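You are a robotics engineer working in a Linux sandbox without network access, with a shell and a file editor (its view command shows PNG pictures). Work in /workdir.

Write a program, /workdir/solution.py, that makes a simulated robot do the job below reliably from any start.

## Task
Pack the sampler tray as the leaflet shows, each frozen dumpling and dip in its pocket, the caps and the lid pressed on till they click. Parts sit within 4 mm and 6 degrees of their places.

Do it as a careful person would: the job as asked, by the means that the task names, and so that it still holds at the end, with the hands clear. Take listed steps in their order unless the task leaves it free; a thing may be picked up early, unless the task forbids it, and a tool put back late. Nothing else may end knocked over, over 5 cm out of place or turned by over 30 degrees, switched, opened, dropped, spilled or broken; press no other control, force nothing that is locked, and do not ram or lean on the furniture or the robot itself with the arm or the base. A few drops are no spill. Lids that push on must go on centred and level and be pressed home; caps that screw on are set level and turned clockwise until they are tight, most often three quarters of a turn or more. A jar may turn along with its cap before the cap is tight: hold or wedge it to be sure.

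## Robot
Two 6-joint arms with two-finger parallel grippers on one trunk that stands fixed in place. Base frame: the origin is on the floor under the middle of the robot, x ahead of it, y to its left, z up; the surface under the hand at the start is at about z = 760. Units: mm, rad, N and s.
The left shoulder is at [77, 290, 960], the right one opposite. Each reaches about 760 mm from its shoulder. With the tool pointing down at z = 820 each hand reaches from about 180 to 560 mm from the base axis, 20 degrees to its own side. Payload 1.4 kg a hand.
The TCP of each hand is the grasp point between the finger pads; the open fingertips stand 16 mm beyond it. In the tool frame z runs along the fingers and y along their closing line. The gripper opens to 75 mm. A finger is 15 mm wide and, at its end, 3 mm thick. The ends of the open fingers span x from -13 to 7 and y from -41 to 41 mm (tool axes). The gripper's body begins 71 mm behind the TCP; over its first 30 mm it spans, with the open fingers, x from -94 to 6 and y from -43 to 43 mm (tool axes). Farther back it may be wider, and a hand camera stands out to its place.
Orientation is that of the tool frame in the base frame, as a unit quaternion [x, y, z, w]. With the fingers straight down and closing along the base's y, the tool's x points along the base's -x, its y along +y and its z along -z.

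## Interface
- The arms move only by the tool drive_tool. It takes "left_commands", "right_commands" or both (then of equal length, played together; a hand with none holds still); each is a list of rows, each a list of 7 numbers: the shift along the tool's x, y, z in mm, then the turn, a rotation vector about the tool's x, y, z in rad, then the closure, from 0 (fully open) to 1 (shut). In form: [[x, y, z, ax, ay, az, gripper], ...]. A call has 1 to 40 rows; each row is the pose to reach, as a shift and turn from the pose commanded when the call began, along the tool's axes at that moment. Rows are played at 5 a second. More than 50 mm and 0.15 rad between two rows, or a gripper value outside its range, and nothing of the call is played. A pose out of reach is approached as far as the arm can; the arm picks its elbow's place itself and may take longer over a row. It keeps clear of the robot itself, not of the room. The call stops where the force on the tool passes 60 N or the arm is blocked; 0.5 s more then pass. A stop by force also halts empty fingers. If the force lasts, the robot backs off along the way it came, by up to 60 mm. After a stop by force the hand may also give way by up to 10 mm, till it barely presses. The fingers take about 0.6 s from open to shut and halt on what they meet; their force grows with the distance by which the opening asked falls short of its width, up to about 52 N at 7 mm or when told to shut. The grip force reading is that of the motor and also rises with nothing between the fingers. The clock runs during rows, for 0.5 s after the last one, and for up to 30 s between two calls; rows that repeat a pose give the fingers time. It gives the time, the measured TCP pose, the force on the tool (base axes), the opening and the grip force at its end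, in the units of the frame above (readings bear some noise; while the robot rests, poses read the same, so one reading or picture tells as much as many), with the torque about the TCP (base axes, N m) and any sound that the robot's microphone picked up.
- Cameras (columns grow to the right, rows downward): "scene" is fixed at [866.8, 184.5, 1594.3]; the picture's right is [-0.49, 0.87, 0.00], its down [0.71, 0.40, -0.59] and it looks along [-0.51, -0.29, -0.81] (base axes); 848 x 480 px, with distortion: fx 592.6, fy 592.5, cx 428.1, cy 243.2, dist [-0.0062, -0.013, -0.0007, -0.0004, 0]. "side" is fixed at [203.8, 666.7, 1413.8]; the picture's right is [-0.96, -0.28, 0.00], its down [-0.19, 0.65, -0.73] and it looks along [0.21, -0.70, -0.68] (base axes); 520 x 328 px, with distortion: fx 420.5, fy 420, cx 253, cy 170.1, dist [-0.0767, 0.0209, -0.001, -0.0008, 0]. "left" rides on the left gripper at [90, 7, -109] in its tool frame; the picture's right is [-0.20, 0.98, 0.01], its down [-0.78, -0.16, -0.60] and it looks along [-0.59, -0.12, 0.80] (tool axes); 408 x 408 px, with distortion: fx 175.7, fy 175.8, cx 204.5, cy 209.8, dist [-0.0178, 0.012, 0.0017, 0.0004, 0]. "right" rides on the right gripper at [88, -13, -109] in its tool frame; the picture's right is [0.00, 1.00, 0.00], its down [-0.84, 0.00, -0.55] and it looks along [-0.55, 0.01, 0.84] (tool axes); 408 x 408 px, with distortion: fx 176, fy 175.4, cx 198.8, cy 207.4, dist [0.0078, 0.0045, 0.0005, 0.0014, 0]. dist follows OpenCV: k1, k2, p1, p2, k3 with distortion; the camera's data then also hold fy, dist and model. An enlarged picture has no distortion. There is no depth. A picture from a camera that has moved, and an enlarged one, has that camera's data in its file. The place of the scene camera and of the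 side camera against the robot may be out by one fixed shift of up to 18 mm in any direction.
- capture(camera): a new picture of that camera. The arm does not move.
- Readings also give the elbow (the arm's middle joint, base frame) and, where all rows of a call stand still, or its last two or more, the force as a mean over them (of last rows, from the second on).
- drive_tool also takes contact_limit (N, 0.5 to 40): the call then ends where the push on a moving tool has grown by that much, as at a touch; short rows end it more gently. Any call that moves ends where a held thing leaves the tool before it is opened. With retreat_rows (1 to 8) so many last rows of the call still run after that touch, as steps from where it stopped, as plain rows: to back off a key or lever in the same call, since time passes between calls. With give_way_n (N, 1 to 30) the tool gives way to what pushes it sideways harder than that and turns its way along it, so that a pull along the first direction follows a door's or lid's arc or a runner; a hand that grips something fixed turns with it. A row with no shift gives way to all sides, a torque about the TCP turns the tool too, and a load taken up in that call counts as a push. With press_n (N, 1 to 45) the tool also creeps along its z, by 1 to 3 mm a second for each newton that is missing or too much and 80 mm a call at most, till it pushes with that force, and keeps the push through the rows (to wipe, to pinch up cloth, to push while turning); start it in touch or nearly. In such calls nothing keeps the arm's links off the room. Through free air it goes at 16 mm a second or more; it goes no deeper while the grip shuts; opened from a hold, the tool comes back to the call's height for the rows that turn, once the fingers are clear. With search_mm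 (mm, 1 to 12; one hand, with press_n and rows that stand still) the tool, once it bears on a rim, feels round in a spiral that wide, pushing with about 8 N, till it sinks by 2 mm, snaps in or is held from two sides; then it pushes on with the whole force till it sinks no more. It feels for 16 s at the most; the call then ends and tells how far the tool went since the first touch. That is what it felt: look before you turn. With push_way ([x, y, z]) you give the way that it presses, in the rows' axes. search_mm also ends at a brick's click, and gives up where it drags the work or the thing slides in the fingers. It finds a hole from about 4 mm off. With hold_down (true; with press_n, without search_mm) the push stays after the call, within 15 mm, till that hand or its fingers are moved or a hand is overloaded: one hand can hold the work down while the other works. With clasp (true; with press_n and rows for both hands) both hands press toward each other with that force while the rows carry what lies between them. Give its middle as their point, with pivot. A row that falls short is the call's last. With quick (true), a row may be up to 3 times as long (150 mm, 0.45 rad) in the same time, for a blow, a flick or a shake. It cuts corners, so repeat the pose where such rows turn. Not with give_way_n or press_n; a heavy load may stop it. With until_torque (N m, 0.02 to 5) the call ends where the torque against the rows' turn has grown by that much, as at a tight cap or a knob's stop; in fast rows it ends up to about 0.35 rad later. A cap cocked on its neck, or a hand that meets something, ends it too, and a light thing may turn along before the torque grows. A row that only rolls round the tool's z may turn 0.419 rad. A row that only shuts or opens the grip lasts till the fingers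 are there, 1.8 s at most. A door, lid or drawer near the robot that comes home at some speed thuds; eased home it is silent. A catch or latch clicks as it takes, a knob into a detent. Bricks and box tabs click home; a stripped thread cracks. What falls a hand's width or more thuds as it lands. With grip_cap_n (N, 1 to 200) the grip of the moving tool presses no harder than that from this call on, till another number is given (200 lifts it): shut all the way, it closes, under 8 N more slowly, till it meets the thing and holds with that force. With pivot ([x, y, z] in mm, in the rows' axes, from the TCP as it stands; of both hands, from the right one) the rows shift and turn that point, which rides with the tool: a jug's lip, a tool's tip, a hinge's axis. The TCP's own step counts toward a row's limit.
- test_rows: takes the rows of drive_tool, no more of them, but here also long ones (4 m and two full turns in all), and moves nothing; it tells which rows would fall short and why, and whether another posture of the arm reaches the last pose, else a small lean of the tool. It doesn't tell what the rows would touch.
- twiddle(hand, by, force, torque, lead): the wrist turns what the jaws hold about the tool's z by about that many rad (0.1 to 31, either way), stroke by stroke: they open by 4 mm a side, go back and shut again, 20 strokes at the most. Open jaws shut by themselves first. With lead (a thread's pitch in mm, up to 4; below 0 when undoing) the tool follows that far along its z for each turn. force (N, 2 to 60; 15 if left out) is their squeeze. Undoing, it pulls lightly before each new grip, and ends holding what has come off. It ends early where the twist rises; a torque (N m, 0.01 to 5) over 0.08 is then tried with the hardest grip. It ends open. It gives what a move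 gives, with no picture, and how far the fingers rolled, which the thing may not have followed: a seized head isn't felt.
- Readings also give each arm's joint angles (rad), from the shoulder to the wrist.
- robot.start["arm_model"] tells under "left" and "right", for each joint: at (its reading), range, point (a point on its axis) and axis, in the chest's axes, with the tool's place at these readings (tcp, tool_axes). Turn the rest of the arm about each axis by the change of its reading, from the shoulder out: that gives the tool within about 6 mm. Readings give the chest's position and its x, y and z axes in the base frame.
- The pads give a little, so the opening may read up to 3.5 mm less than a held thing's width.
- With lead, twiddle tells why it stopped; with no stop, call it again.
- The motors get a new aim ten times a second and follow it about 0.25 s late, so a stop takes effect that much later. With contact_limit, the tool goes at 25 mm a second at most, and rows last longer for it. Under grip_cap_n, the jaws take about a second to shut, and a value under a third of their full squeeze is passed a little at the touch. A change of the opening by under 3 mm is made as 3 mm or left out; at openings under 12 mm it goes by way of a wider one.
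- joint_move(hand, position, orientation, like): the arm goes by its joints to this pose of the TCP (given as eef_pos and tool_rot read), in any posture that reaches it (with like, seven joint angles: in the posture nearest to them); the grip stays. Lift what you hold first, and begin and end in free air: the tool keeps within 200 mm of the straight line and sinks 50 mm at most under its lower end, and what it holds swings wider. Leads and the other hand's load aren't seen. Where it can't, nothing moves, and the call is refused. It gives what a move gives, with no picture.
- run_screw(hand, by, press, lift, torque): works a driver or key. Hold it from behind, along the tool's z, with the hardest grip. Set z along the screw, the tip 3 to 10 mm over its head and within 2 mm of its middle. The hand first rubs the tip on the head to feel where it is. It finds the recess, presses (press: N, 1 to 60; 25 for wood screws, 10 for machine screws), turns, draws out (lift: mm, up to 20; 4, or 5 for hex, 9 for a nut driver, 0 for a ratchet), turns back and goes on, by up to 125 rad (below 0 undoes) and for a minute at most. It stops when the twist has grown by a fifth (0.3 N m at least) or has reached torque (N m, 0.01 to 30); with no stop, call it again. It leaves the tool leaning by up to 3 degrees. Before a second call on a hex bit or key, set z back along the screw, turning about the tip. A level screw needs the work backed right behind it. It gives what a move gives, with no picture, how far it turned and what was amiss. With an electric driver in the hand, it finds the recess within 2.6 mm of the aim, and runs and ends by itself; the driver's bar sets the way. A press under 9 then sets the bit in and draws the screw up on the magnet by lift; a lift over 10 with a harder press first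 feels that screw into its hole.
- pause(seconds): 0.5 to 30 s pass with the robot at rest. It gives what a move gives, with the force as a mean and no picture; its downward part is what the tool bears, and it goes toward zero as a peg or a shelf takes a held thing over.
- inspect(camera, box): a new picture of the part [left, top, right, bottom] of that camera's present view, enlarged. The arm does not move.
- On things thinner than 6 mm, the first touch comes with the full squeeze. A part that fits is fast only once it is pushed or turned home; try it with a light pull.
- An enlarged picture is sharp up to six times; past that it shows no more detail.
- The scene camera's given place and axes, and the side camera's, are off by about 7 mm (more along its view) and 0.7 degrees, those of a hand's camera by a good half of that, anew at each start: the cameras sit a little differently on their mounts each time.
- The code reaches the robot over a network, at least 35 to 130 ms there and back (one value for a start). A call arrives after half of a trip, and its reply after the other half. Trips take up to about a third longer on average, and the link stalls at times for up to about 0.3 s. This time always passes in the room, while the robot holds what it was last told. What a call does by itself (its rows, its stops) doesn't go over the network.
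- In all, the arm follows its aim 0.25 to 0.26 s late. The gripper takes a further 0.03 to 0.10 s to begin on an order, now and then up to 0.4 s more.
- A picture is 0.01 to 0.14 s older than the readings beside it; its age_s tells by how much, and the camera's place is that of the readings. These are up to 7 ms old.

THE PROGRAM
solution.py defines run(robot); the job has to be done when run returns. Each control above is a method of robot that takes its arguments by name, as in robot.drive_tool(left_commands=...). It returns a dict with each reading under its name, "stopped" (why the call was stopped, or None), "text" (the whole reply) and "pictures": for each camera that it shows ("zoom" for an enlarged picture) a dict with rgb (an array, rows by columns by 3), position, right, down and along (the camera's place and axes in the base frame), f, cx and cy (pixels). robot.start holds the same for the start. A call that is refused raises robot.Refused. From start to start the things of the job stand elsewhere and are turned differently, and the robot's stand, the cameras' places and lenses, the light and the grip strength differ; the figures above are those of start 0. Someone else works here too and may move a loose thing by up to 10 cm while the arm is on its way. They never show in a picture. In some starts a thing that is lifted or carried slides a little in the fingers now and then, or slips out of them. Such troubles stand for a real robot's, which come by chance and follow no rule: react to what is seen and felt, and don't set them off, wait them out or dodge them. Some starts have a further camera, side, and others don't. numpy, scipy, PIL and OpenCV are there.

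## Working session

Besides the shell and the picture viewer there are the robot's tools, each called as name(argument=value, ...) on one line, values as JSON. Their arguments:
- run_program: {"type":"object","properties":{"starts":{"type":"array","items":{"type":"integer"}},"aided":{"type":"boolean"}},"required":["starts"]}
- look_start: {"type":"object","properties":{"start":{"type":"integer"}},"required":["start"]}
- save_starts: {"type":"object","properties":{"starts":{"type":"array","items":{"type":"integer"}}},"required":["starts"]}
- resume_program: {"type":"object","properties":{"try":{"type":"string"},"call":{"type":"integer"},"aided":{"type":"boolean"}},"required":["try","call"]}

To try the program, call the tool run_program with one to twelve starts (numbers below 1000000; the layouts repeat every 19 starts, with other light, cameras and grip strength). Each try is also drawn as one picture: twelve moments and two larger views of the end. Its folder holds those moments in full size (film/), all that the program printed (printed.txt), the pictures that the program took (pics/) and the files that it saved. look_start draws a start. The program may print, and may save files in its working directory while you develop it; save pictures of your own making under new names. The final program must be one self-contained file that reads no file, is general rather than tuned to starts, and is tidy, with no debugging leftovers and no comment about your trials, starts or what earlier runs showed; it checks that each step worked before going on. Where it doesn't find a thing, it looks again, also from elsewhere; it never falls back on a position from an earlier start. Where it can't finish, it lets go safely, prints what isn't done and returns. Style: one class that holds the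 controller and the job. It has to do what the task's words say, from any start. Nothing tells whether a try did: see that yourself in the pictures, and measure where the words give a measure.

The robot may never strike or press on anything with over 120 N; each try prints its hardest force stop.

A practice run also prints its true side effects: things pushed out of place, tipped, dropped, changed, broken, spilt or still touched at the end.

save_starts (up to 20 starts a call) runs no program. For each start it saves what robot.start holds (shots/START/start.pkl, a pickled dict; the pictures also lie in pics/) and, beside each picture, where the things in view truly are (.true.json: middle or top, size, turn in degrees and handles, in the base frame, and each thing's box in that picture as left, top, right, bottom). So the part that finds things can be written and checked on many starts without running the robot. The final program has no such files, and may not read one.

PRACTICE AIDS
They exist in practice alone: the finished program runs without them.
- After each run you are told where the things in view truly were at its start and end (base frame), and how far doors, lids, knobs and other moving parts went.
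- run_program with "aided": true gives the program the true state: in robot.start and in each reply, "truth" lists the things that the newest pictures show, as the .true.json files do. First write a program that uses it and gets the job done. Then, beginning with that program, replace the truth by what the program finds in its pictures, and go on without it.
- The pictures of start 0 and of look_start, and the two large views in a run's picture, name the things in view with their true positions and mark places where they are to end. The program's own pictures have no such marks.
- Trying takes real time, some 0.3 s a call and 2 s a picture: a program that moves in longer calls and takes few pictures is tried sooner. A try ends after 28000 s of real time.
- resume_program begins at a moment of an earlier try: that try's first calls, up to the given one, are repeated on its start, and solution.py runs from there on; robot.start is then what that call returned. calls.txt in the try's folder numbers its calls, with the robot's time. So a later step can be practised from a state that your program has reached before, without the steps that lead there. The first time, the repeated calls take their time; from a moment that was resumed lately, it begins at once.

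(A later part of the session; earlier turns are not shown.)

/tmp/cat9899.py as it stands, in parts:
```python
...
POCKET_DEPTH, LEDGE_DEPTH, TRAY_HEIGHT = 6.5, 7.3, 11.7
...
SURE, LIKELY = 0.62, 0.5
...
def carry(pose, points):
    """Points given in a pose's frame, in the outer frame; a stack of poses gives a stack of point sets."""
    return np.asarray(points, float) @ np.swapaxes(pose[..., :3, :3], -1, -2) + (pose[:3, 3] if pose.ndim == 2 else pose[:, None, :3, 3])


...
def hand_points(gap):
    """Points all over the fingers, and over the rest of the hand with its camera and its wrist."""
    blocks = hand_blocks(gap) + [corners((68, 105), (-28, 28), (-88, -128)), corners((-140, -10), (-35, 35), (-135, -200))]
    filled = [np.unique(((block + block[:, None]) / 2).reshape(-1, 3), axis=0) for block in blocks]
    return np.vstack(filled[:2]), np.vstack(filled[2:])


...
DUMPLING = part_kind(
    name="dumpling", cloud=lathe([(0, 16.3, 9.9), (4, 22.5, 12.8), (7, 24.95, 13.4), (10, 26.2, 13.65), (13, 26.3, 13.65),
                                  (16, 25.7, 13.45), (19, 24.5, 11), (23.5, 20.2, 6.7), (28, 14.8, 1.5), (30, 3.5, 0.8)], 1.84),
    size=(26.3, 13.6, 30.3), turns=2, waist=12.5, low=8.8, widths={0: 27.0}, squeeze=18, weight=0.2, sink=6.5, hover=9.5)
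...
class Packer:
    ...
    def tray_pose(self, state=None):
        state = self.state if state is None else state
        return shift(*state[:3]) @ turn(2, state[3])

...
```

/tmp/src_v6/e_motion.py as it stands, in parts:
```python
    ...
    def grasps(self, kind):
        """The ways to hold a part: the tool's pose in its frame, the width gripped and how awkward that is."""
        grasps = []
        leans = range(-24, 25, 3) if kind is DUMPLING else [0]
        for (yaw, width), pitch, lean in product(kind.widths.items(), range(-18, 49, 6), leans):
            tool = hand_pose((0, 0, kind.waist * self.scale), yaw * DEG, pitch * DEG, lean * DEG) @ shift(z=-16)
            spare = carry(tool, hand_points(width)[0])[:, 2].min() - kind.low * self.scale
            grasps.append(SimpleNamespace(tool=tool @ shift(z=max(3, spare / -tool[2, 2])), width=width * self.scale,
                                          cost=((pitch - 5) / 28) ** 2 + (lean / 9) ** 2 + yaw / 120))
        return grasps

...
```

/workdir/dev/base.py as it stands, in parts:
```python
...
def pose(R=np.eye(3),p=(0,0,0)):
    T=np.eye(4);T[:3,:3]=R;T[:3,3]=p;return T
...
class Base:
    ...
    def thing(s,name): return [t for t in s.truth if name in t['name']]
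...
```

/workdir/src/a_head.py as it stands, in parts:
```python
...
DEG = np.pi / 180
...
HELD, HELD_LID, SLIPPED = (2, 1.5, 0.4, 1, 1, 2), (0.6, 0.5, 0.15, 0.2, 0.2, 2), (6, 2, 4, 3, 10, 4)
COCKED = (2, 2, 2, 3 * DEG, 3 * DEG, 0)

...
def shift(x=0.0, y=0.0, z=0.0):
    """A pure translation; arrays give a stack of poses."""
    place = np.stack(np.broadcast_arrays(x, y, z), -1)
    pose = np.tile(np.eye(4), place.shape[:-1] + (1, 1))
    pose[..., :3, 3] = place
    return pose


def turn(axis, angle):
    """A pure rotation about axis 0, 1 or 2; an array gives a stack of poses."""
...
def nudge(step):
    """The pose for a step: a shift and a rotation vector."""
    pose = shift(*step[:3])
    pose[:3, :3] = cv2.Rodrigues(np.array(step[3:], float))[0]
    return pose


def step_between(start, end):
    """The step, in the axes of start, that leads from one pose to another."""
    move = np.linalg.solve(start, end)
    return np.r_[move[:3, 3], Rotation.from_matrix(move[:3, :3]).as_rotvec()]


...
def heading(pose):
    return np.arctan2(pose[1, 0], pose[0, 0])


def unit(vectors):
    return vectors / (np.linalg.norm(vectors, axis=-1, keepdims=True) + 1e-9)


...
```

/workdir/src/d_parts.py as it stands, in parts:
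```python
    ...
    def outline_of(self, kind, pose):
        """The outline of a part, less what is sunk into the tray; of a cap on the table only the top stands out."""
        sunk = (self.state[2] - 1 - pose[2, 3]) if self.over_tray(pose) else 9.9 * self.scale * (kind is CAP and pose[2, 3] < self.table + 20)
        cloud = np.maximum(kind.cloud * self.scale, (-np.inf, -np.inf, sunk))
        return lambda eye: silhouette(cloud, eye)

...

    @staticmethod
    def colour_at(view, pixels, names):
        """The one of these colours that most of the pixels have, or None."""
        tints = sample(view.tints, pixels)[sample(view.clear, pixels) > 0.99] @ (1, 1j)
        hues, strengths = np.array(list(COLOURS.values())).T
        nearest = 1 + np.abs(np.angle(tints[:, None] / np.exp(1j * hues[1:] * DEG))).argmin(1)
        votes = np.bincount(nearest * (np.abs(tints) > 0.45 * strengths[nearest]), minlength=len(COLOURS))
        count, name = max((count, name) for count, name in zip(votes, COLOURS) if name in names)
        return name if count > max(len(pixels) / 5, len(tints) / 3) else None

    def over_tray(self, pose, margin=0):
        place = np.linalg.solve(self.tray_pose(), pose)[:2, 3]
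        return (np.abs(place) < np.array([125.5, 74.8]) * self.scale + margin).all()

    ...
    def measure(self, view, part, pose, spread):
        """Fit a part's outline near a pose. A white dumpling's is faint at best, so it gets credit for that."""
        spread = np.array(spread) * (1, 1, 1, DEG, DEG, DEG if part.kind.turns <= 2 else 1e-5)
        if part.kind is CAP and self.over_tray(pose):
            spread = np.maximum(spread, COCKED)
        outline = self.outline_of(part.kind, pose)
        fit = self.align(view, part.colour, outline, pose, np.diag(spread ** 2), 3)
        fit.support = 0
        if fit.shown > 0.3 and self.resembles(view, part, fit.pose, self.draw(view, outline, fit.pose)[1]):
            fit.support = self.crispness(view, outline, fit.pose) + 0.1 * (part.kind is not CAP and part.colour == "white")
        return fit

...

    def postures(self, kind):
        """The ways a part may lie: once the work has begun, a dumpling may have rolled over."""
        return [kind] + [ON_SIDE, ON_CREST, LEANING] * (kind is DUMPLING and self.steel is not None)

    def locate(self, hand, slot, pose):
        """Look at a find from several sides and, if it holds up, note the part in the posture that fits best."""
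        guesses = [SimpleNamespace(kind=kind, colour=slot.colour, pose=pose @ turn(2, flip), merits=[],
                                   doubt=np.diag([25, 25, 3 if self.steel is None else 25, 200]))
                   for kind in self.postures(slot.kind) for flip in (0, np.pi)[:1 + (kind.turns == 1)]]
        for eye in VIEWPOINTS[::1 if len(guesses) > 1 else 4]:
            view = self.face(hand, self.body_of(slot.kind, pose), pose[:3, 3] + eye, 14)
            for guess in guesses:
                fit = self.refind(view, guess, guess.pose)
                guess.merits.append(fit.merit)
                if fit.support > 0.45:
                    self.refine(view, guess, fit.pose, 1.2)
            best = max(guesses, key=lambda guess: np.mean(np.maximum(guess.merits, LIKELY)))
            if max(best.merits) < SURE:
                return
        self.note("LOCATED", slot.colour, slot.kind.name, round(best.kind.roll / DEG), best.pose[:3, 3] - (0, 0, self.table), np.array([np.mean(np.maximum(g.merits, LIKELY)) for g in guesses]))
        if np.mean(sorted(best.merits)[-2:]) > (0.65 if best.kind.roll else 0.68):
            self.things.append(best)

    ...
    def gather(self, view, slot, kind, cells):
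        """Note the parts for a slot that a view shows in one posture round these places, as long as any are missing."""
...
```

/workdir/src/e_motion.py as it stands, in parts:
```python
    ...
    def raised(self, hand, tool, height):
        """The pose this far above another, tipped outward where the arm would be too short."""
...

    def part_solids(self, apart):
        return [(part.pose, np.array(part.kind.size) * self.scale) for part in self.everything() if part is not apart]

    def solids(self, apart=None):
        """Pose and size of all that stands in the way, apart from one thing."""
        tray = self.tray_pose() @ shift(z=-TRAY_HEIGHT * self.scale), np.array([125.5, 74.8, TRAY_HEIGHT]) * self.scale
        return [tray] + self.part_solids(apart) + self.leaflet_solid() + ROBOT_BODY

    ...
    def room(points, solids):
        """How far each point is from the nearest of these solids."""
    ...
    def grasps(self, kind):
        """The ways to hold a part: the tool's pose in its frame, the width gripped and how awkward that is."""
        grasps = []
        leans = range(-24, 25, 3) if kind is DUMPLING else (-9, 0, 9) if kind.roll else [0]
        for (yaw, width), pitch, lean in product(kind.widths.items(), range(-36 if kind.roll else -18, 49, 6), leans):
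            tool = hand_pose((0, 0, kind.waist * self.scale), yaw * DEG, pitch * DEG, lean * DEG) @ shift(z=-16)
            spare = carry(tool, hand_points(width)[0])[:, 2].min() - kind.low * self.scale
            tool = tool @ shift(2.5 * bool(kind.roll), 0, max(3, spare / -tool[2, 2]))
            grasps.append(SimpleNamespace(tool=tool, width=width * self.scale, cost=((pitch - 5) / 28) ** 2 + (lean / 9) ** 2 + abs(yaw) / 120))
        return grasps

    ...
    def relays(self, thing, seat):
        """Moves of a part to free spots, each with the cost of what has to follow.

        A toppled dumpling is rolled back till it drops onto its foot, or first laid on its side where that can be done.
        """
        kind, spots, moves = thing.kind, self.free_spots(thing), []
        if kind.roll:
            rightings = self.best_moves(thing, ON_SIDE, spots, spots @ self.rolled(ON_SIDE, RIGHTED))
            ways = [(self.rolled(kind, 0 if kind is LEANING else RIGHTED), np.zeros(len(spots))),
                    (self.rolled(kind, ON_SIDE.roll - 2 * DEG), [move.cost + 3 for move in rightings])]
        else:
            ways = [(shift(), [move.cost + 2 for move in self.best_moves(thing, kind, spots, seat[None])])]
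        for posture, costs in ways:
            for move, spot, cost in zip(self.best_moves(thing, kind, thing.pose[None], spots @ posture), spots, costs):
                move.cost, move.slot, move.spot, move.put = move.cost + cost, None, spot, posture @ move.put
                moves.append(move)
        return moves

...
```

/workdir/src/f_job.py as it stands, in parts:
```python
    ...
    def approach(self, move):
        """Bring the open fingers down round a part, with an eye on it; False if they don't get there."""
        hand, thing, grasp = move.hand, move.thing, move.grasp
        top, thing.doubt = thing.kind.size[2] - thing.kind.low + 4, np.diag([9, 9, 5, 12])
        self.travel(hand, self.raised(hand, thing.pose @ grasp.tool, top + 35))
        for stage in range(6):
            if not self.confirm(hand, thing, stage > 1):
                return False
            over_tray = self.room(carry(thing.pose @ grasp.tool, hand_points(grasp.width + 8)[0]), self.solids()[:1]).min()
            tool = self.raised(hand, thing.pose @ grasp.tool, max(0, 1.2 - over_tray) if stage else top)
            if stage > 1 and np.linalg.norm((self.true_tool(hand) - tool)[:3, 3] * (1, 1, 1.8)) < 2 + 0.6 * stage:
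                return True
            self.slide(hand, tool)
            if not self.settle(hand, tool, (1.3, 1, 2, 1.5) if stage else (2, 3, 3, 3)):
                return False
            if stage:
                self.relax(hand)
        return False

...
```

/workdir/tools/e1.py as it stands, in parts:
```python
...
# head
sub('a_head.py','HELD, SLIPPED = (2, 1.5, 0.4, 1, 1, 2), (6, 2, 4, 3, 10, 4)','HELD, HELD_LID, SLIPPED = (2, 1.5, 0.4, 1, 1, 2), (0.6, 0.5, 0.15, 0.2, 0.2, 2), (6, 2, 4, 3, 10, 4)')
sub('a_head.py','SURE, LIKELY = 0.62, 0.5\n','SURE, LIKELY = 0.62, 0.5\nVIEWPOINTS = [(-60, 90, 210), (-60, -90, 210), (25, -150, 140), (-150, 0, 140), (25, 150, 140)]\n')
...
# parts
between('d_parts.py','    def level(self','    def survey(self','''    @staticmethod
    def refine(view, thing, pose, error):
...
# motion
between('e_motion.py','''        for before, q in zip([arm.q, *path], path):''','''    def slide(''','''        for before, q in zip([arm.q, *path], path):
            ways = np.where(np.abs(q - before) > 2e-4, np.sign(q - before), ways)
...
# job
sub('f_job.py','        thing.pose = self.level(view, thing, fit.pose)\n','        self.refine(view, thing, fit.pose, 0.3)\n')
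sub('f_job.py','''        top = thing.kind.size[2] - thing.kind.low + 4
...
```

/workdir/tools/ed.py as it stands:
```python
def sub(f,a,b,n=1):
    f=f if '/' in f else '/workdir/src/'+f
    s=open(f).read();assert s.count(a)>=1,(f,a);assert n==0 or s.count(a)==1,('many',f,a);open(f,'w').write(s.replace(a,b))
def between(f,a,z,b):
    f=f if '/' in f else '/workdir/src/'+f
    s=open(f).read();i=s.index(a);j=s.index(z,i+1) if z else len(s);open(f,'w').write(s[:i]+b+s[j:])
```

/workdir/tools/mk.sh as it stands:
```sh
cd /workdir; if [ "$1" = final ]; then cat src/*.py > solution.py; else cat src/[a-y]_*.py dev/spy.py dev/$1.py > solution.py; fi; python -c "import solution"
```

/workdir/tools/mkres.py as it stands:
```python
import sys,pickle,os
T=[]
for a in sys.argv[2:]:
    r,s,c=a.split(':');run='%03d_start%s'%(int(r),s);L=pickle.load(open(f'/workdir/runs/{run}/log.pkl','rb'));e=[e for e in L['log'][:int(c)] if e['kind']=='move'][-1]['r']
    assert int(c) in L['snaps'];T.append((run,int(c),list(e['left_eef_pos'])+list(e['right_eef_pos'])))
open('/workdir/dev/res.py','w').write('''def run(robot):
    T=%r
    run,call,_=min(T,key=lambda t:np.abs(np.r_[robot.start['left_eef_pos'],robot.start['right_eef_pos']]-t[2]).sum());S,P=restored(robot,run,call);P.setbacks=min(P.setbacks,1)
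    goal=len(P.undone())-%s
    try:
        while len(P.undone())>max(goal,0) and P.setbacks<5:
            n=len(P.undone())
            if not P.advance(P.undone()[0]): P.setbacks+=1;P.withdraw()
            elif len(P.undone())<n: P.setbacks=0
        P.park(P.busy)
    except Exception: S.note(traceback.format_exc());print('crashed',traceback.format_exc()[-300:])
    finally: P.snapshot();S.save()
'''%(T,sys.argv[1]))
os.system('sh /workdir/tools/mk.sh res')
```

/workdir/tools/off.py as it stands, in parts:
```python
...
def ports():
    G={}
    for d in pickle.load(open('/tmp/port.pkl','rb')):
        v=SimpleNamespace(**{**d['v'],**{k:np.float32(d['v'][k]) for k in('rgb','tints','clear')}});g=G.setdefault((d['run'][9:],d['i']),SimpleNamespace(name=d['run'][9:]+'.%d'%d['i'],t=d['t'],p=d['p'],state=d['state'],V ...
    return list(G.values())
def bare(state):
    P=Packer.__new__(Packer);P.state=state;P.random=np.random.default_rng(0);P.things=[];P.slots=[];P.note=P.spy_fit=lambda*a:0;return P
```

```bash
cd /workdir/tools; python - <<'EOF'
from ed import *
between('d_parts.py','    @staticmethod\n    def refine','    def postures','''    @staticmethod
    def refine(view, thing, pose, error):
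        """Blend a fit into a part's pose (mm and degrees); a view tells badly how far away its middle and its ends are."""
        units = np.array([1, 1, 1, DEG, DEG, DEG])
        ray = unit(np.linalg.solve(thing.pose, view.eye)[:3, 3] - (0, 0, thing.kind.waist))
        square, miss = unit(ray * (0, 1, 1)), step_between(thing.pose, pose) / units
        doubt = thing.doubt + np.diag([1, 1, 1, 0, 0, 4]) * (0.04 + np.sum(np.cross(miss[:3], ray) ** 2) / 4)
        noise = block_diag(np.eye(3) * error ** 2 + np.outer(ray, ray) * (80 if thing.kind.roll else 12),
                           np.eye(3) * 150 - np.outer(square, square) * 147)
        gain = doubt @ np.linalg.inv(doubt + noise)
        thing.pose, thing.doubt = thing.pose @ nudge(gain @ miss * units), doubt - gain @ doubt

''')
sub('d_parts.py','doubt=np.diag([25, 25, 3 if self.steel is None else 25, 200]))','doubt=np.diag([25, 25, 25, 100 * bool(kind.roll), 80, 200] if len(postures) > 1 else [25, 25, 6, 0, 0, 200]))')
sub('d_parts.py','''        guesses = [SimpleNamespace(kind=kind, colour=slot.colour, pose=pose @''','''        postures = self.postures(slot.kind)
        guesses = [SimpleNamespace(kind=kind, colour=slot.colour, pose=pose @''')
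sub('d_parts.py','for kind in self.postures(slot.kind) for flip','for kind in postures for flip')
sub('d_parts.py','''        outline = self.outline_of(part.kind, pose)
        fit = self.align''','''        if part.kind.roll:
            spread = np.maximum(spread, TUMBLED)
        outline = self.outline_of(part.kind, pose)
        fit = self.align''')
sub('a_head.py','COCKED = (2, 2, 2, 3 * DEG, 3 * DEG, 0)','COCKED, TUMBLED = (2, 2, 2, 3 * DEG, 3 * DEG, 0), (0, 0, 0, 4 * DEG, 10 * DEG, 0)')
EOF
cat > t_loc.py <<'EOF'
from off import *
import off
from multiprocessing import Pool
G=ports()
if sys.argv[1:]: off.TUMBLED=(0,0,0,float(sys.argv[1])*DEG,float(sys.argv[2])*DEG,0)
def job(i):
    g=G[i];P=bare(g.state);P.steel=1;slot=SimpleNamespace(kind=DUMPLING,colour=g.colour,lies=None);P.slots=[slot];notes=[];P.note=lambda*a:notes.append(a);calls=[]
    def face(hand,points,eye,margin):
        calls.append(1);return min(g.V[1:],key=lambda v:np.linalg.norm(v.eye[:3,3]-eye))
    P.face=face;t=time.time();cells=np.array([[g.p[0]+8,g.p[1]-6,P.table]])
    real=P.locate;P.locate=lambda h,s,pose:real(h,s,pose) if np.linalg.norm(pose[:2,3]-g.p[:2])<20 else None
    for kind in P.postures(DUMPLING): P.gather(g.V[0],slot,kind,cells)
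    b=P.things[0] if P.things else None;o='%5s %6s %3d '%(g.name,g.colour,g.t['tilt'])
    if not b: return g.t['tilt'],o+'NONE'
    U=b.pose@shift(z=b.kind.waist*P.scale)@turn(0,b.kind.roll)@shift(z=(15.15-12.5)*P.scale);ext=np.abs(U[2,:3])@g.t['size']
    return g.t['tilt'],o+'-> %3d tilt %3.0f pitch %3.0f ext %2.0f/%2.0f yaw %3.0f err %s %s'%(round(b.kind.roll/DEG),np.arccos(U[2,2])/DEG,np.arcsin(U[2,0])/DEG,ext,np.diff(g.t['foot_top_z'])[0],(heading(b.pose)/DEG-g.t['yaw']+90)%180-90,(U[:3,3]-g.p).round(1),notes[-1][-1])
for _,o in sorted(Pool(2).map(job,range(len(G)),1)): print(o)
EOF
python t_loc.py; python t_loc.py 0.3 10 | tail -14
```

```text
  4.2  white   0 ->   0 tilt   1 pitch   1 ext 29/29 yaw  -0 err [-0.6  0.3 -0.3] [0.96 0.78 0.8  0.83 0.87 0.9  0.88]
  4.6  green   0 ->   0 tilt   0 pitch  -0 ext 29/29 yaw  -1 err [-1.4  0.8  0.3] [0.68 0.59 0.58 0.58 0.57 0.58 0.59]
  4.7 purple   0 ->   0 tilt   0 pitch  -0 ext 29/29 yaw  -0 err [-0.9  1.3  1. ] [0.69 0.58 0.55 0.64 0.58 0.57 0.63]
  4.8  green   0 ->   0 tilt   0 pitch  -0 ext 29/29 yaw  -1 err [-1.4  0.8  0.2] [0.81 0.61 0.57 0.7  0.69 0.68 0.71]
 16.5  white   0 ->   0 tilt   1 pitch  -1 ext 30/29 yaw  -0 err [0.7 0.7 0.9] [0.78 0.57 0.58 0.7  0.65 0.63 0.74]
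 16.7  green   0 ->   0 tilt   0 pitch   0 ext 29/29 yaw   0 err [0.2 0.6 1.1] [0.76 0.62 0.56 0.69 0.66 0.64 0.69]
 16.8 purple   0 ->   0 tilt   0 pitch   0 ext 29/29 yaw  -0 err [-0.5  1.6  0.7] [0.74 0.54 0.54 0.68 0.67 0.63 0.69]
 24.1  green   0 ->   0 tilt   1 pitch  -1 ext 30/29 yaw   0 err [-1.2  0.2 -0.5] [0.75 0.62 0.57 0.67 0.61 0.62 0.67]
 24.2  green   0 ->   0 tilt   0 pitch  -0 ext 29/28 yaw  -1 err [-1.5 -0.2  0.6] [0.73 0.61 0.59 0.69 0.64 0.64 0.66]
 24.4  white   0 ->   0 tilt   1 pitch   1 ext 30/28 yaw  -1 err [-1.9  0.8 -0.5] [0.77 0.54 0.58 0.7  0.63 0.64 0.72]
 24.5  white   0 ->   0 tilt   1 pitch   1 ext 30/28 yaw   1 err [-1.2  0.2 -0.8] [0.75 0.58 0.57 0.7  0.57 0.63 0.66]
 24.6 purple   0 ->   0 tilt   0 pitch   0 ext 29/28 yaw   0 err [-2.6  0.   0.4] [0.77 0.65 0.59 0.71 0.67 0.68 0.67]
 24.8 purple   0 ->   0 tilt   0 pitch   0 ext 29/28 yaw  -0 err [-3.1  1.8  0.3] [0.73 0.64 0.62 0.65 0.62 0.64 0.65]
 16.0  green   9 ->   0 tilt   6 pitch  -6 ext 34/38 yaw  -1 err [ 0.1  1.7 -0.1] [0.78 0.65 0.66 0.66 0.74 0.77 0.66]
  4.4 purple  70 NONE
  4.5  green  87 ->  90 tilt  89 pitch  -7 ext 33/33 yaw   0 err [-1.7  0.   0.5] [0.56 0.63 0.57 0.55 0.6  0.56 0.58]
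  4.3 purple  89 ->  90 tilt  91 pitch  -7 ext 32/33 yaw  -1 err [-1.6  0.8  1.2] [0.51 0.71 0.58 0.61 0.54 0.51 0.63]
  4.1  white  90 ->  90 tilt  90 pitch   4 ext 30/33 yaw   1 err [-1.7 -1.1  1.8] [0.6  0.64 0.73 0.63 0.63 0.6  0.64]
 24.0  green  90 ->  90 tilt  88 pitch   7 ext 32/32 yaw   1 err [ 0.6  0.3 -1.1] [0.6  0.75 0.65 0.65 0.68 0.61 0.66]
 24.3 purple  90 ->  90 tilt  90 pitch  -7 ext 32/32 yaw   0 err [ 0.   0.7 -0.6] [0.6  0.74 0.64 0.65 0.64 0.59 0.65]
 16.3  white  97 ->  90 tilt  94 pitch   9 ext 35/38 yaw  -1 err [0.2 0.6 1.4] [0.69 0.73 0.85 0.73 0.75 0.75 0.68]
  4.0  white 111 ->  90 tilt 102 pitch   0 ext 32/34 yaw  -0 err [-0.2  0.7  1.1] [0.83 0.84 0.97 0.89 0.96 0.9  0.72]
 16.2  green 116 -> 128 tilt 120 pitch  -9 ext 45/45 yaw   0 err [-0.2  1.4  0.4] [0.57 0.7  0.62 0.76 0.62 0.6  0.65]
 16.4 purple 128 -> 128 tilt 128 pitch  -6 ext 43/44 yaw   0 err [0.1 1.2 0.6] [0.63 0.64 0.57 0.73 0.58 0.61 0.66]
 16.6 purple 128 -> 128 tilt 127 pitch   6 ext 43/44 yaw   1 err [1.  1.6 1. ] [0.62 0.64 0.57 0.74 0.59 0.62 0.65]
 24.7  white 128 -> 128 tilt 129 pitch   7 ext 44/43 yaw   0 err [-3.1  1.1  1.3] [0.55 0.7  0.74 0.62 0.83 0.75 0.65]
 16.1  white 131 -> 128 tilt 129 pitch -13 ext 49/50 yaw   0 err [0.8 1.3 0.7] [0.83 0.81 0.8  1.02 0.78 0.8  0.9 ]
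 16.0  green   9 ->   0 tilt   6 pitch  -6 ext 34/38 yaw  -1 err [ 0.1  1.7 -0.1] [0.78 0.6  0.63 0.65 0.72 0.71 0.66]
  4.4 purple  70 NONE
  4.5  green  87 ->  90 tilt  90 pitch  -7 ext 32/33 yaw  -0 err [-1.5 -0.3  0.6] [0.56 0.63 0.57 0.55 0.6  0.55 0.58]
  4.3 purple  89 ->  90 tilt  90 pitch  -7 ext 32/33 yaw  -1 err [-1.5  0.8  1.1] [0.51 0.72 0.56 0.53 0.56 0.51 0.6 ]
  4.1  white  90 ->  90 tilt  90 pitch   4 ext 30/33 yaw   1 err [-0.7  0.2  0.5] [0.6  0.63 0.73 0.62 0.64 0.59 0.65]
 24.0  green  90 ->  90 tilt  90 pitch   6 ext 31/32 yaw  -0 err [ 1.  -0.2 -1.3] [0.6  0.75 0.65 0.64 0.69 0.61 0.64]
 24.3 purple  90 ->  90 tilt  90 pitch  -7 ext 32/32 yaw   0 err [-0.2  0.7 -0.8] [0.6  0.74 0.64 0.64 0.63 0.6  0.65]
 16.3  white  97 ->  90 tilt  90 pitch   9 ext 33/38 yaw  -1 err [0.1 0.9 1.4] [0.69 0.74 0.85 0.72 0.75 0.76 0.68]
  4.0  white 111 -> 128 tilt 128 pitch  -0 ext 39/34 yaw  -1 err [-0.2  0.4 -1.1] [0.83 0.84 0.87 0.87 0.92 0.87 0.75]
 16.2  green 116 -> 128 tilt 127 pitch  -8 ext 45/45 yaw  -1 err [0.3 1.8 0.4] [0.57 0.63 0.62 0.73 0.63 0.59 0.64]
 16.4 purple 128 -> 128 tilt 128 pitch  -6 ext 43/44 yaw   0 err [0.1 1.2 0.7] [0.63 0.61 0.54 0.73 0.58 0.58 0.66]
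 16.6 purple 128 -> 128 tilt 128 pitch   6 ext 43/44 yaw   0 err [0.7 1.6 0.8] [0.62 0.58 0.56 0.73 0.58 0.59 0.64]
 24.7  white 128 -> 128 tilt 128 pitch   6 ext 44/43 yaw   0 err [-3.   1.3  0.9] [0.55 0.64 0.7  0.62 0.82 0.74 0.62]
 16.1  white 131 -> 128 tilt 126 pitch -13 ext 49/50 yaw   0 err [0.9 1.1 0.6] [0.83 0.72 0.84 1.02 0.8  0.81 0.9 ]
```

```bash
cd /workdir/tools; python - <<'EOF'
from ed import *
sub('d_parts.py','key=lambda guess: np.mean(np.maximum(guess.merits, LIKELY)))','key=lambda guess: np.mean(np.maximum(guess.merits, LIKELY)) - 0.02 * bool(guess.kind.roll))')
sub('e_motion.py','lean * DEG) @ shift(z=-16)','lean * DEG) @ shift(2 * bool(kind.roll), 0, -16)')
sub('e_motion.py','shift(2.5 * bool(kind.roll), 0, max(3, spare / -tool[2, 2]))','shift(z=max(3, spare / -tool[2, 2]))')
sub('e_motion.py','np.zeros(len(spots))),','[5 * kind.roll * self.over_tray(thing.pose)] * len(spots)),')
sub('f_job.py','np.diag([9, 9, 5, 12])','np.diag([9, 9, 5, 0, 0, 8])')
sub('f_job.py','''            over_tray = self.room(carry(thing.pose @ grasp.tool, hand_points(grasp.width + 8)[0]), self.solids()[:1]).min()
            tool = self.raised(hand, thing.pose @ grasp.tool, max(0, 1.2 - over_tray) if stage else top)
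''','''            tips = carry(thing.pose @ grasp.tool, hand_points(grasp.width + 12)[0])
            spare = min(self.room(tips, self.tray_solid()).min(), tips[:, 2].min() - thing.pose[2, 3])
            tool = self.raised(hand, thing.pose @ grasp.tool, max(0, 1.3 - spare) if stage else top)
''')
sub('e_motion.py','''        tray = self.tray_pose() @ shift(z=-TRAY_HEIGHT * self.scale), np.array([125.5, 74.8, TRAY_HEIGHT]) * self.scale
        return [tray] + self''','''        return self.tray_solid() + self''')
sub('e_motion.py','''    def part_solids(''','''    def tray_solid(self):
        return [(self.tray_pose() @ shift(z=-TRAY_HEIGHT * self.scale), np.array([125.5, 74.8, TRAY_HEIGHT]) * self.scale)]

    def part_solids(''')
EOF
python mkres.py 1 19:48:393 19:40:285 19:26:219 21:48:422 24:48:485
```

```text
(no output)
```

resume_program(try="019_start48", call=393, aided=true)

```text
start 48: the program ran to its end; ended at 794 s after 153 calls; force stops 0; side effects: none; picture: runs/025_start48/film.png
truly, at the start (base frame, mm): black sampler tray middle [530.0, 81.0, 770.0], turned -90.0 degrees; frozen white dumpling middle [425.0, 362.0, 783.0], turned 64.0 degrees; frozen white dumpling middle [366.0, 312.0, 783.0], turned 80.0 degrees; frozen white dumpling middle [519.0, 291.0, 783.0], turned 39.0 degrees; frozen green dumpling middle [404.0, 438.0, 783.0], turned 132.0 degrees; frozen green dumpling middle [462.0, 419.0, 783.0], turned -9.0 degrees; frozen green dumpling middle [491.0, 359.0, 783.0], turned -152.0 degrees; frozen purple dumpling middle [333.0, 397.0, 783.0], turned -51.0 degrees; frozen purple dumpling middle [464.0, 303.0, 783.0], turned -146.0 degrees; frozen purple dumpling middle [403.0, 254.0, 783.0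], turned -8.0 degrees; red dip pot middle [317.0, 491.0, 778.0], turned 179.0 degrees; yellow dip pot middle [336.0, 136.0, 778.0], turned -50.0 degrees; white pot cap middle [381.0, 18.0, 769.0], turned -116.0 degrees; white pot cap middle [402.0, -96.0, 769.0], turned -96.0 degrees; clear sampler lid middle [590.0, -220.0, 795.0], turned -56.0 degrees; frozen dumpling tray middle [438.0, 352.0, 769.0], turned -66.0 degrees
truly, at the end (base frame, mm): black sampler tray middle [528.0, 81.0, 770.0], turned -93.0 degrees; frozen white dumpling middle [531.0, 106.0, 784.0], turned -92.0 degrees; frozen white dumpling middle [571.0, 42.0, 784.0], turned 88.0 degrees; frozen white dumpling middle [488.0, 166.0, 784.0], turned -92.0 degrees; frozen green dumpling middle [531.0, 165.0, 784.0], turned -92.0 degrees; frozen green dumpling middle [571.0, 103.0, 784.0], turned 88.0 degrees; frozen green dumpling middle [484.0, 46.0, 784.0], turned 88.0 degrees; frozen purple dumpling middle [333.0, 397.0, 783.0], turned -51.0 degrees; frozen purple dumpling middle [576.0, 162.0, 784.0], turned -92.0 degrees; frozen purple dumpling middle [526.0, 45.0, 784.0], turned -93.0 degrees; red dip pot middle [317.0, 491.0, 778.0], turned 179.0 degrees; yellow dip pot middle [336.0, 136.0, 778.0], turned -50.0 degrees; white pot cap middle [381.0, 18.0, 769.0], turned -116.0 degrees; white pot cap middle [402.0, -96.0, 769.0], turned -96.0 degrees; clear sampler lid middle [590.0, -220.0, 795.0], turned -56.0 degrees; frozen dumpling tray middle [438.0, 352.0, 769.0], turned -66.0 degrees
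```

```bash
cd /workdir; grep -E "STEP|LOCATED|MOVE|gripped|lost|SETBACK|check |TEXT|FAR|Trace|opened" runs/025_start48/notes.txt | cut -c1-130; sh tools/mk.sh full; rm -rf /tmp/src_v7; cp -r src /tmp/src_v7
```

```text
568 #393 STEP 7 purple dumpling
589 #407 LOCATED purple dumpling 90 [521.75  37.15   6.47] [0.53 0.71 0.59 0.61 0.61 0.6  0.62]
589 #407 MOVE left [522.  37. 771.] yaw 90 lean 9 pitch 18 cost 7.7 RELAY [445. 298. 769.] roll 90 by -2
609 #423 gripped 39.5 50.469065148286155 [-0.7  -0.5  -6.87 -0.   -0.    0.01]
610 #424 SETBACK
611 #425 STEP 7 purple dumpling
631 #437 LOCATED purple dumpling 90 [527.1   36.     5.59] [0.57 0.73 0.62 0.65 0.65 0.6  0.63]
631 #437 MOVE left [527.  36. 771.] yaw 90 lean 9 pitch 18 cost 14.4 RELAY [470. 278. 769.] roll 90 by -2
643 #446 gripped 49.6 50.469065148286155 [-0.85 -0.79 -1.99 -0.   -0.    0.  ]
647 #449 TEXT stopped in row 10 (left hand): the held thing left the tool; the commanded pose is now the measured one ['stopped in
650 #451 lost 0.0
650 #451 STEP 7 purple dumpling
667 #463 LOCATED purple dumpling 128 [491.12 333.13   3.54] [0.7  0.75 0.68 0.81 0.66 0.69 0.72]
667 #463 MOVE left [491. 333. 768.] yaw -90 lean 0 pitch -0 cost 9.9 RELAY [388. 284. 769.] roll 128 by -40
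685 #475 gripped 50.4 50.469065148286155 [-0.73  0.14 -0.27 -0.01 -0.    0.  ]
696 #482 opened [ 0.36  0.34 -0.73 -0.04 -0.29 -0.15]
698 #483 STEP 7 purple dumpling
716 #495 LOCATED purple dumpling 90 [388.52 284.04   4.04] [0.57 0.74 0.58 0.62 0.67 0.61 0.59]
716 #495 MOVE left [389. 284. 769.] yaw -90 lean 0 pitch -30 cost 4.2 RELAY [407. 280. 769.] roll 90 by -70
728 #503 gripped 50.4 50.469065148286155 [-0.12 -0.78 -2.31 -0.    0.   -0.  ]
739 #510 opened [ 0.51 -0.03 -0.   -0.33 -0.16  0.1 ]
741 #511 STEP 7 purple dumpling
759 #523 LOCATED purple dumpling 0 [403.81 280.68   3.58] [0.81 0.64 0.61 0.72 0.73 0.72 0.74]
759 #523 MOVE left [404. 281. 768.] yaw -0 lean 0 pitch -0 cost 5.0 to slot
773 #531 gripped 25.2 26.408231763638103 [ 0.02 -0.42 -1.28 -0.   -0.   -0.  ]
787 #543 opened [ 0.03 -0.07 -0.    0.19 -0.23  0.08]
789 #545 check purple dumpling 0.95 [-0.14 -0.69  0.19 -0.06  0.18 -0.22]
```

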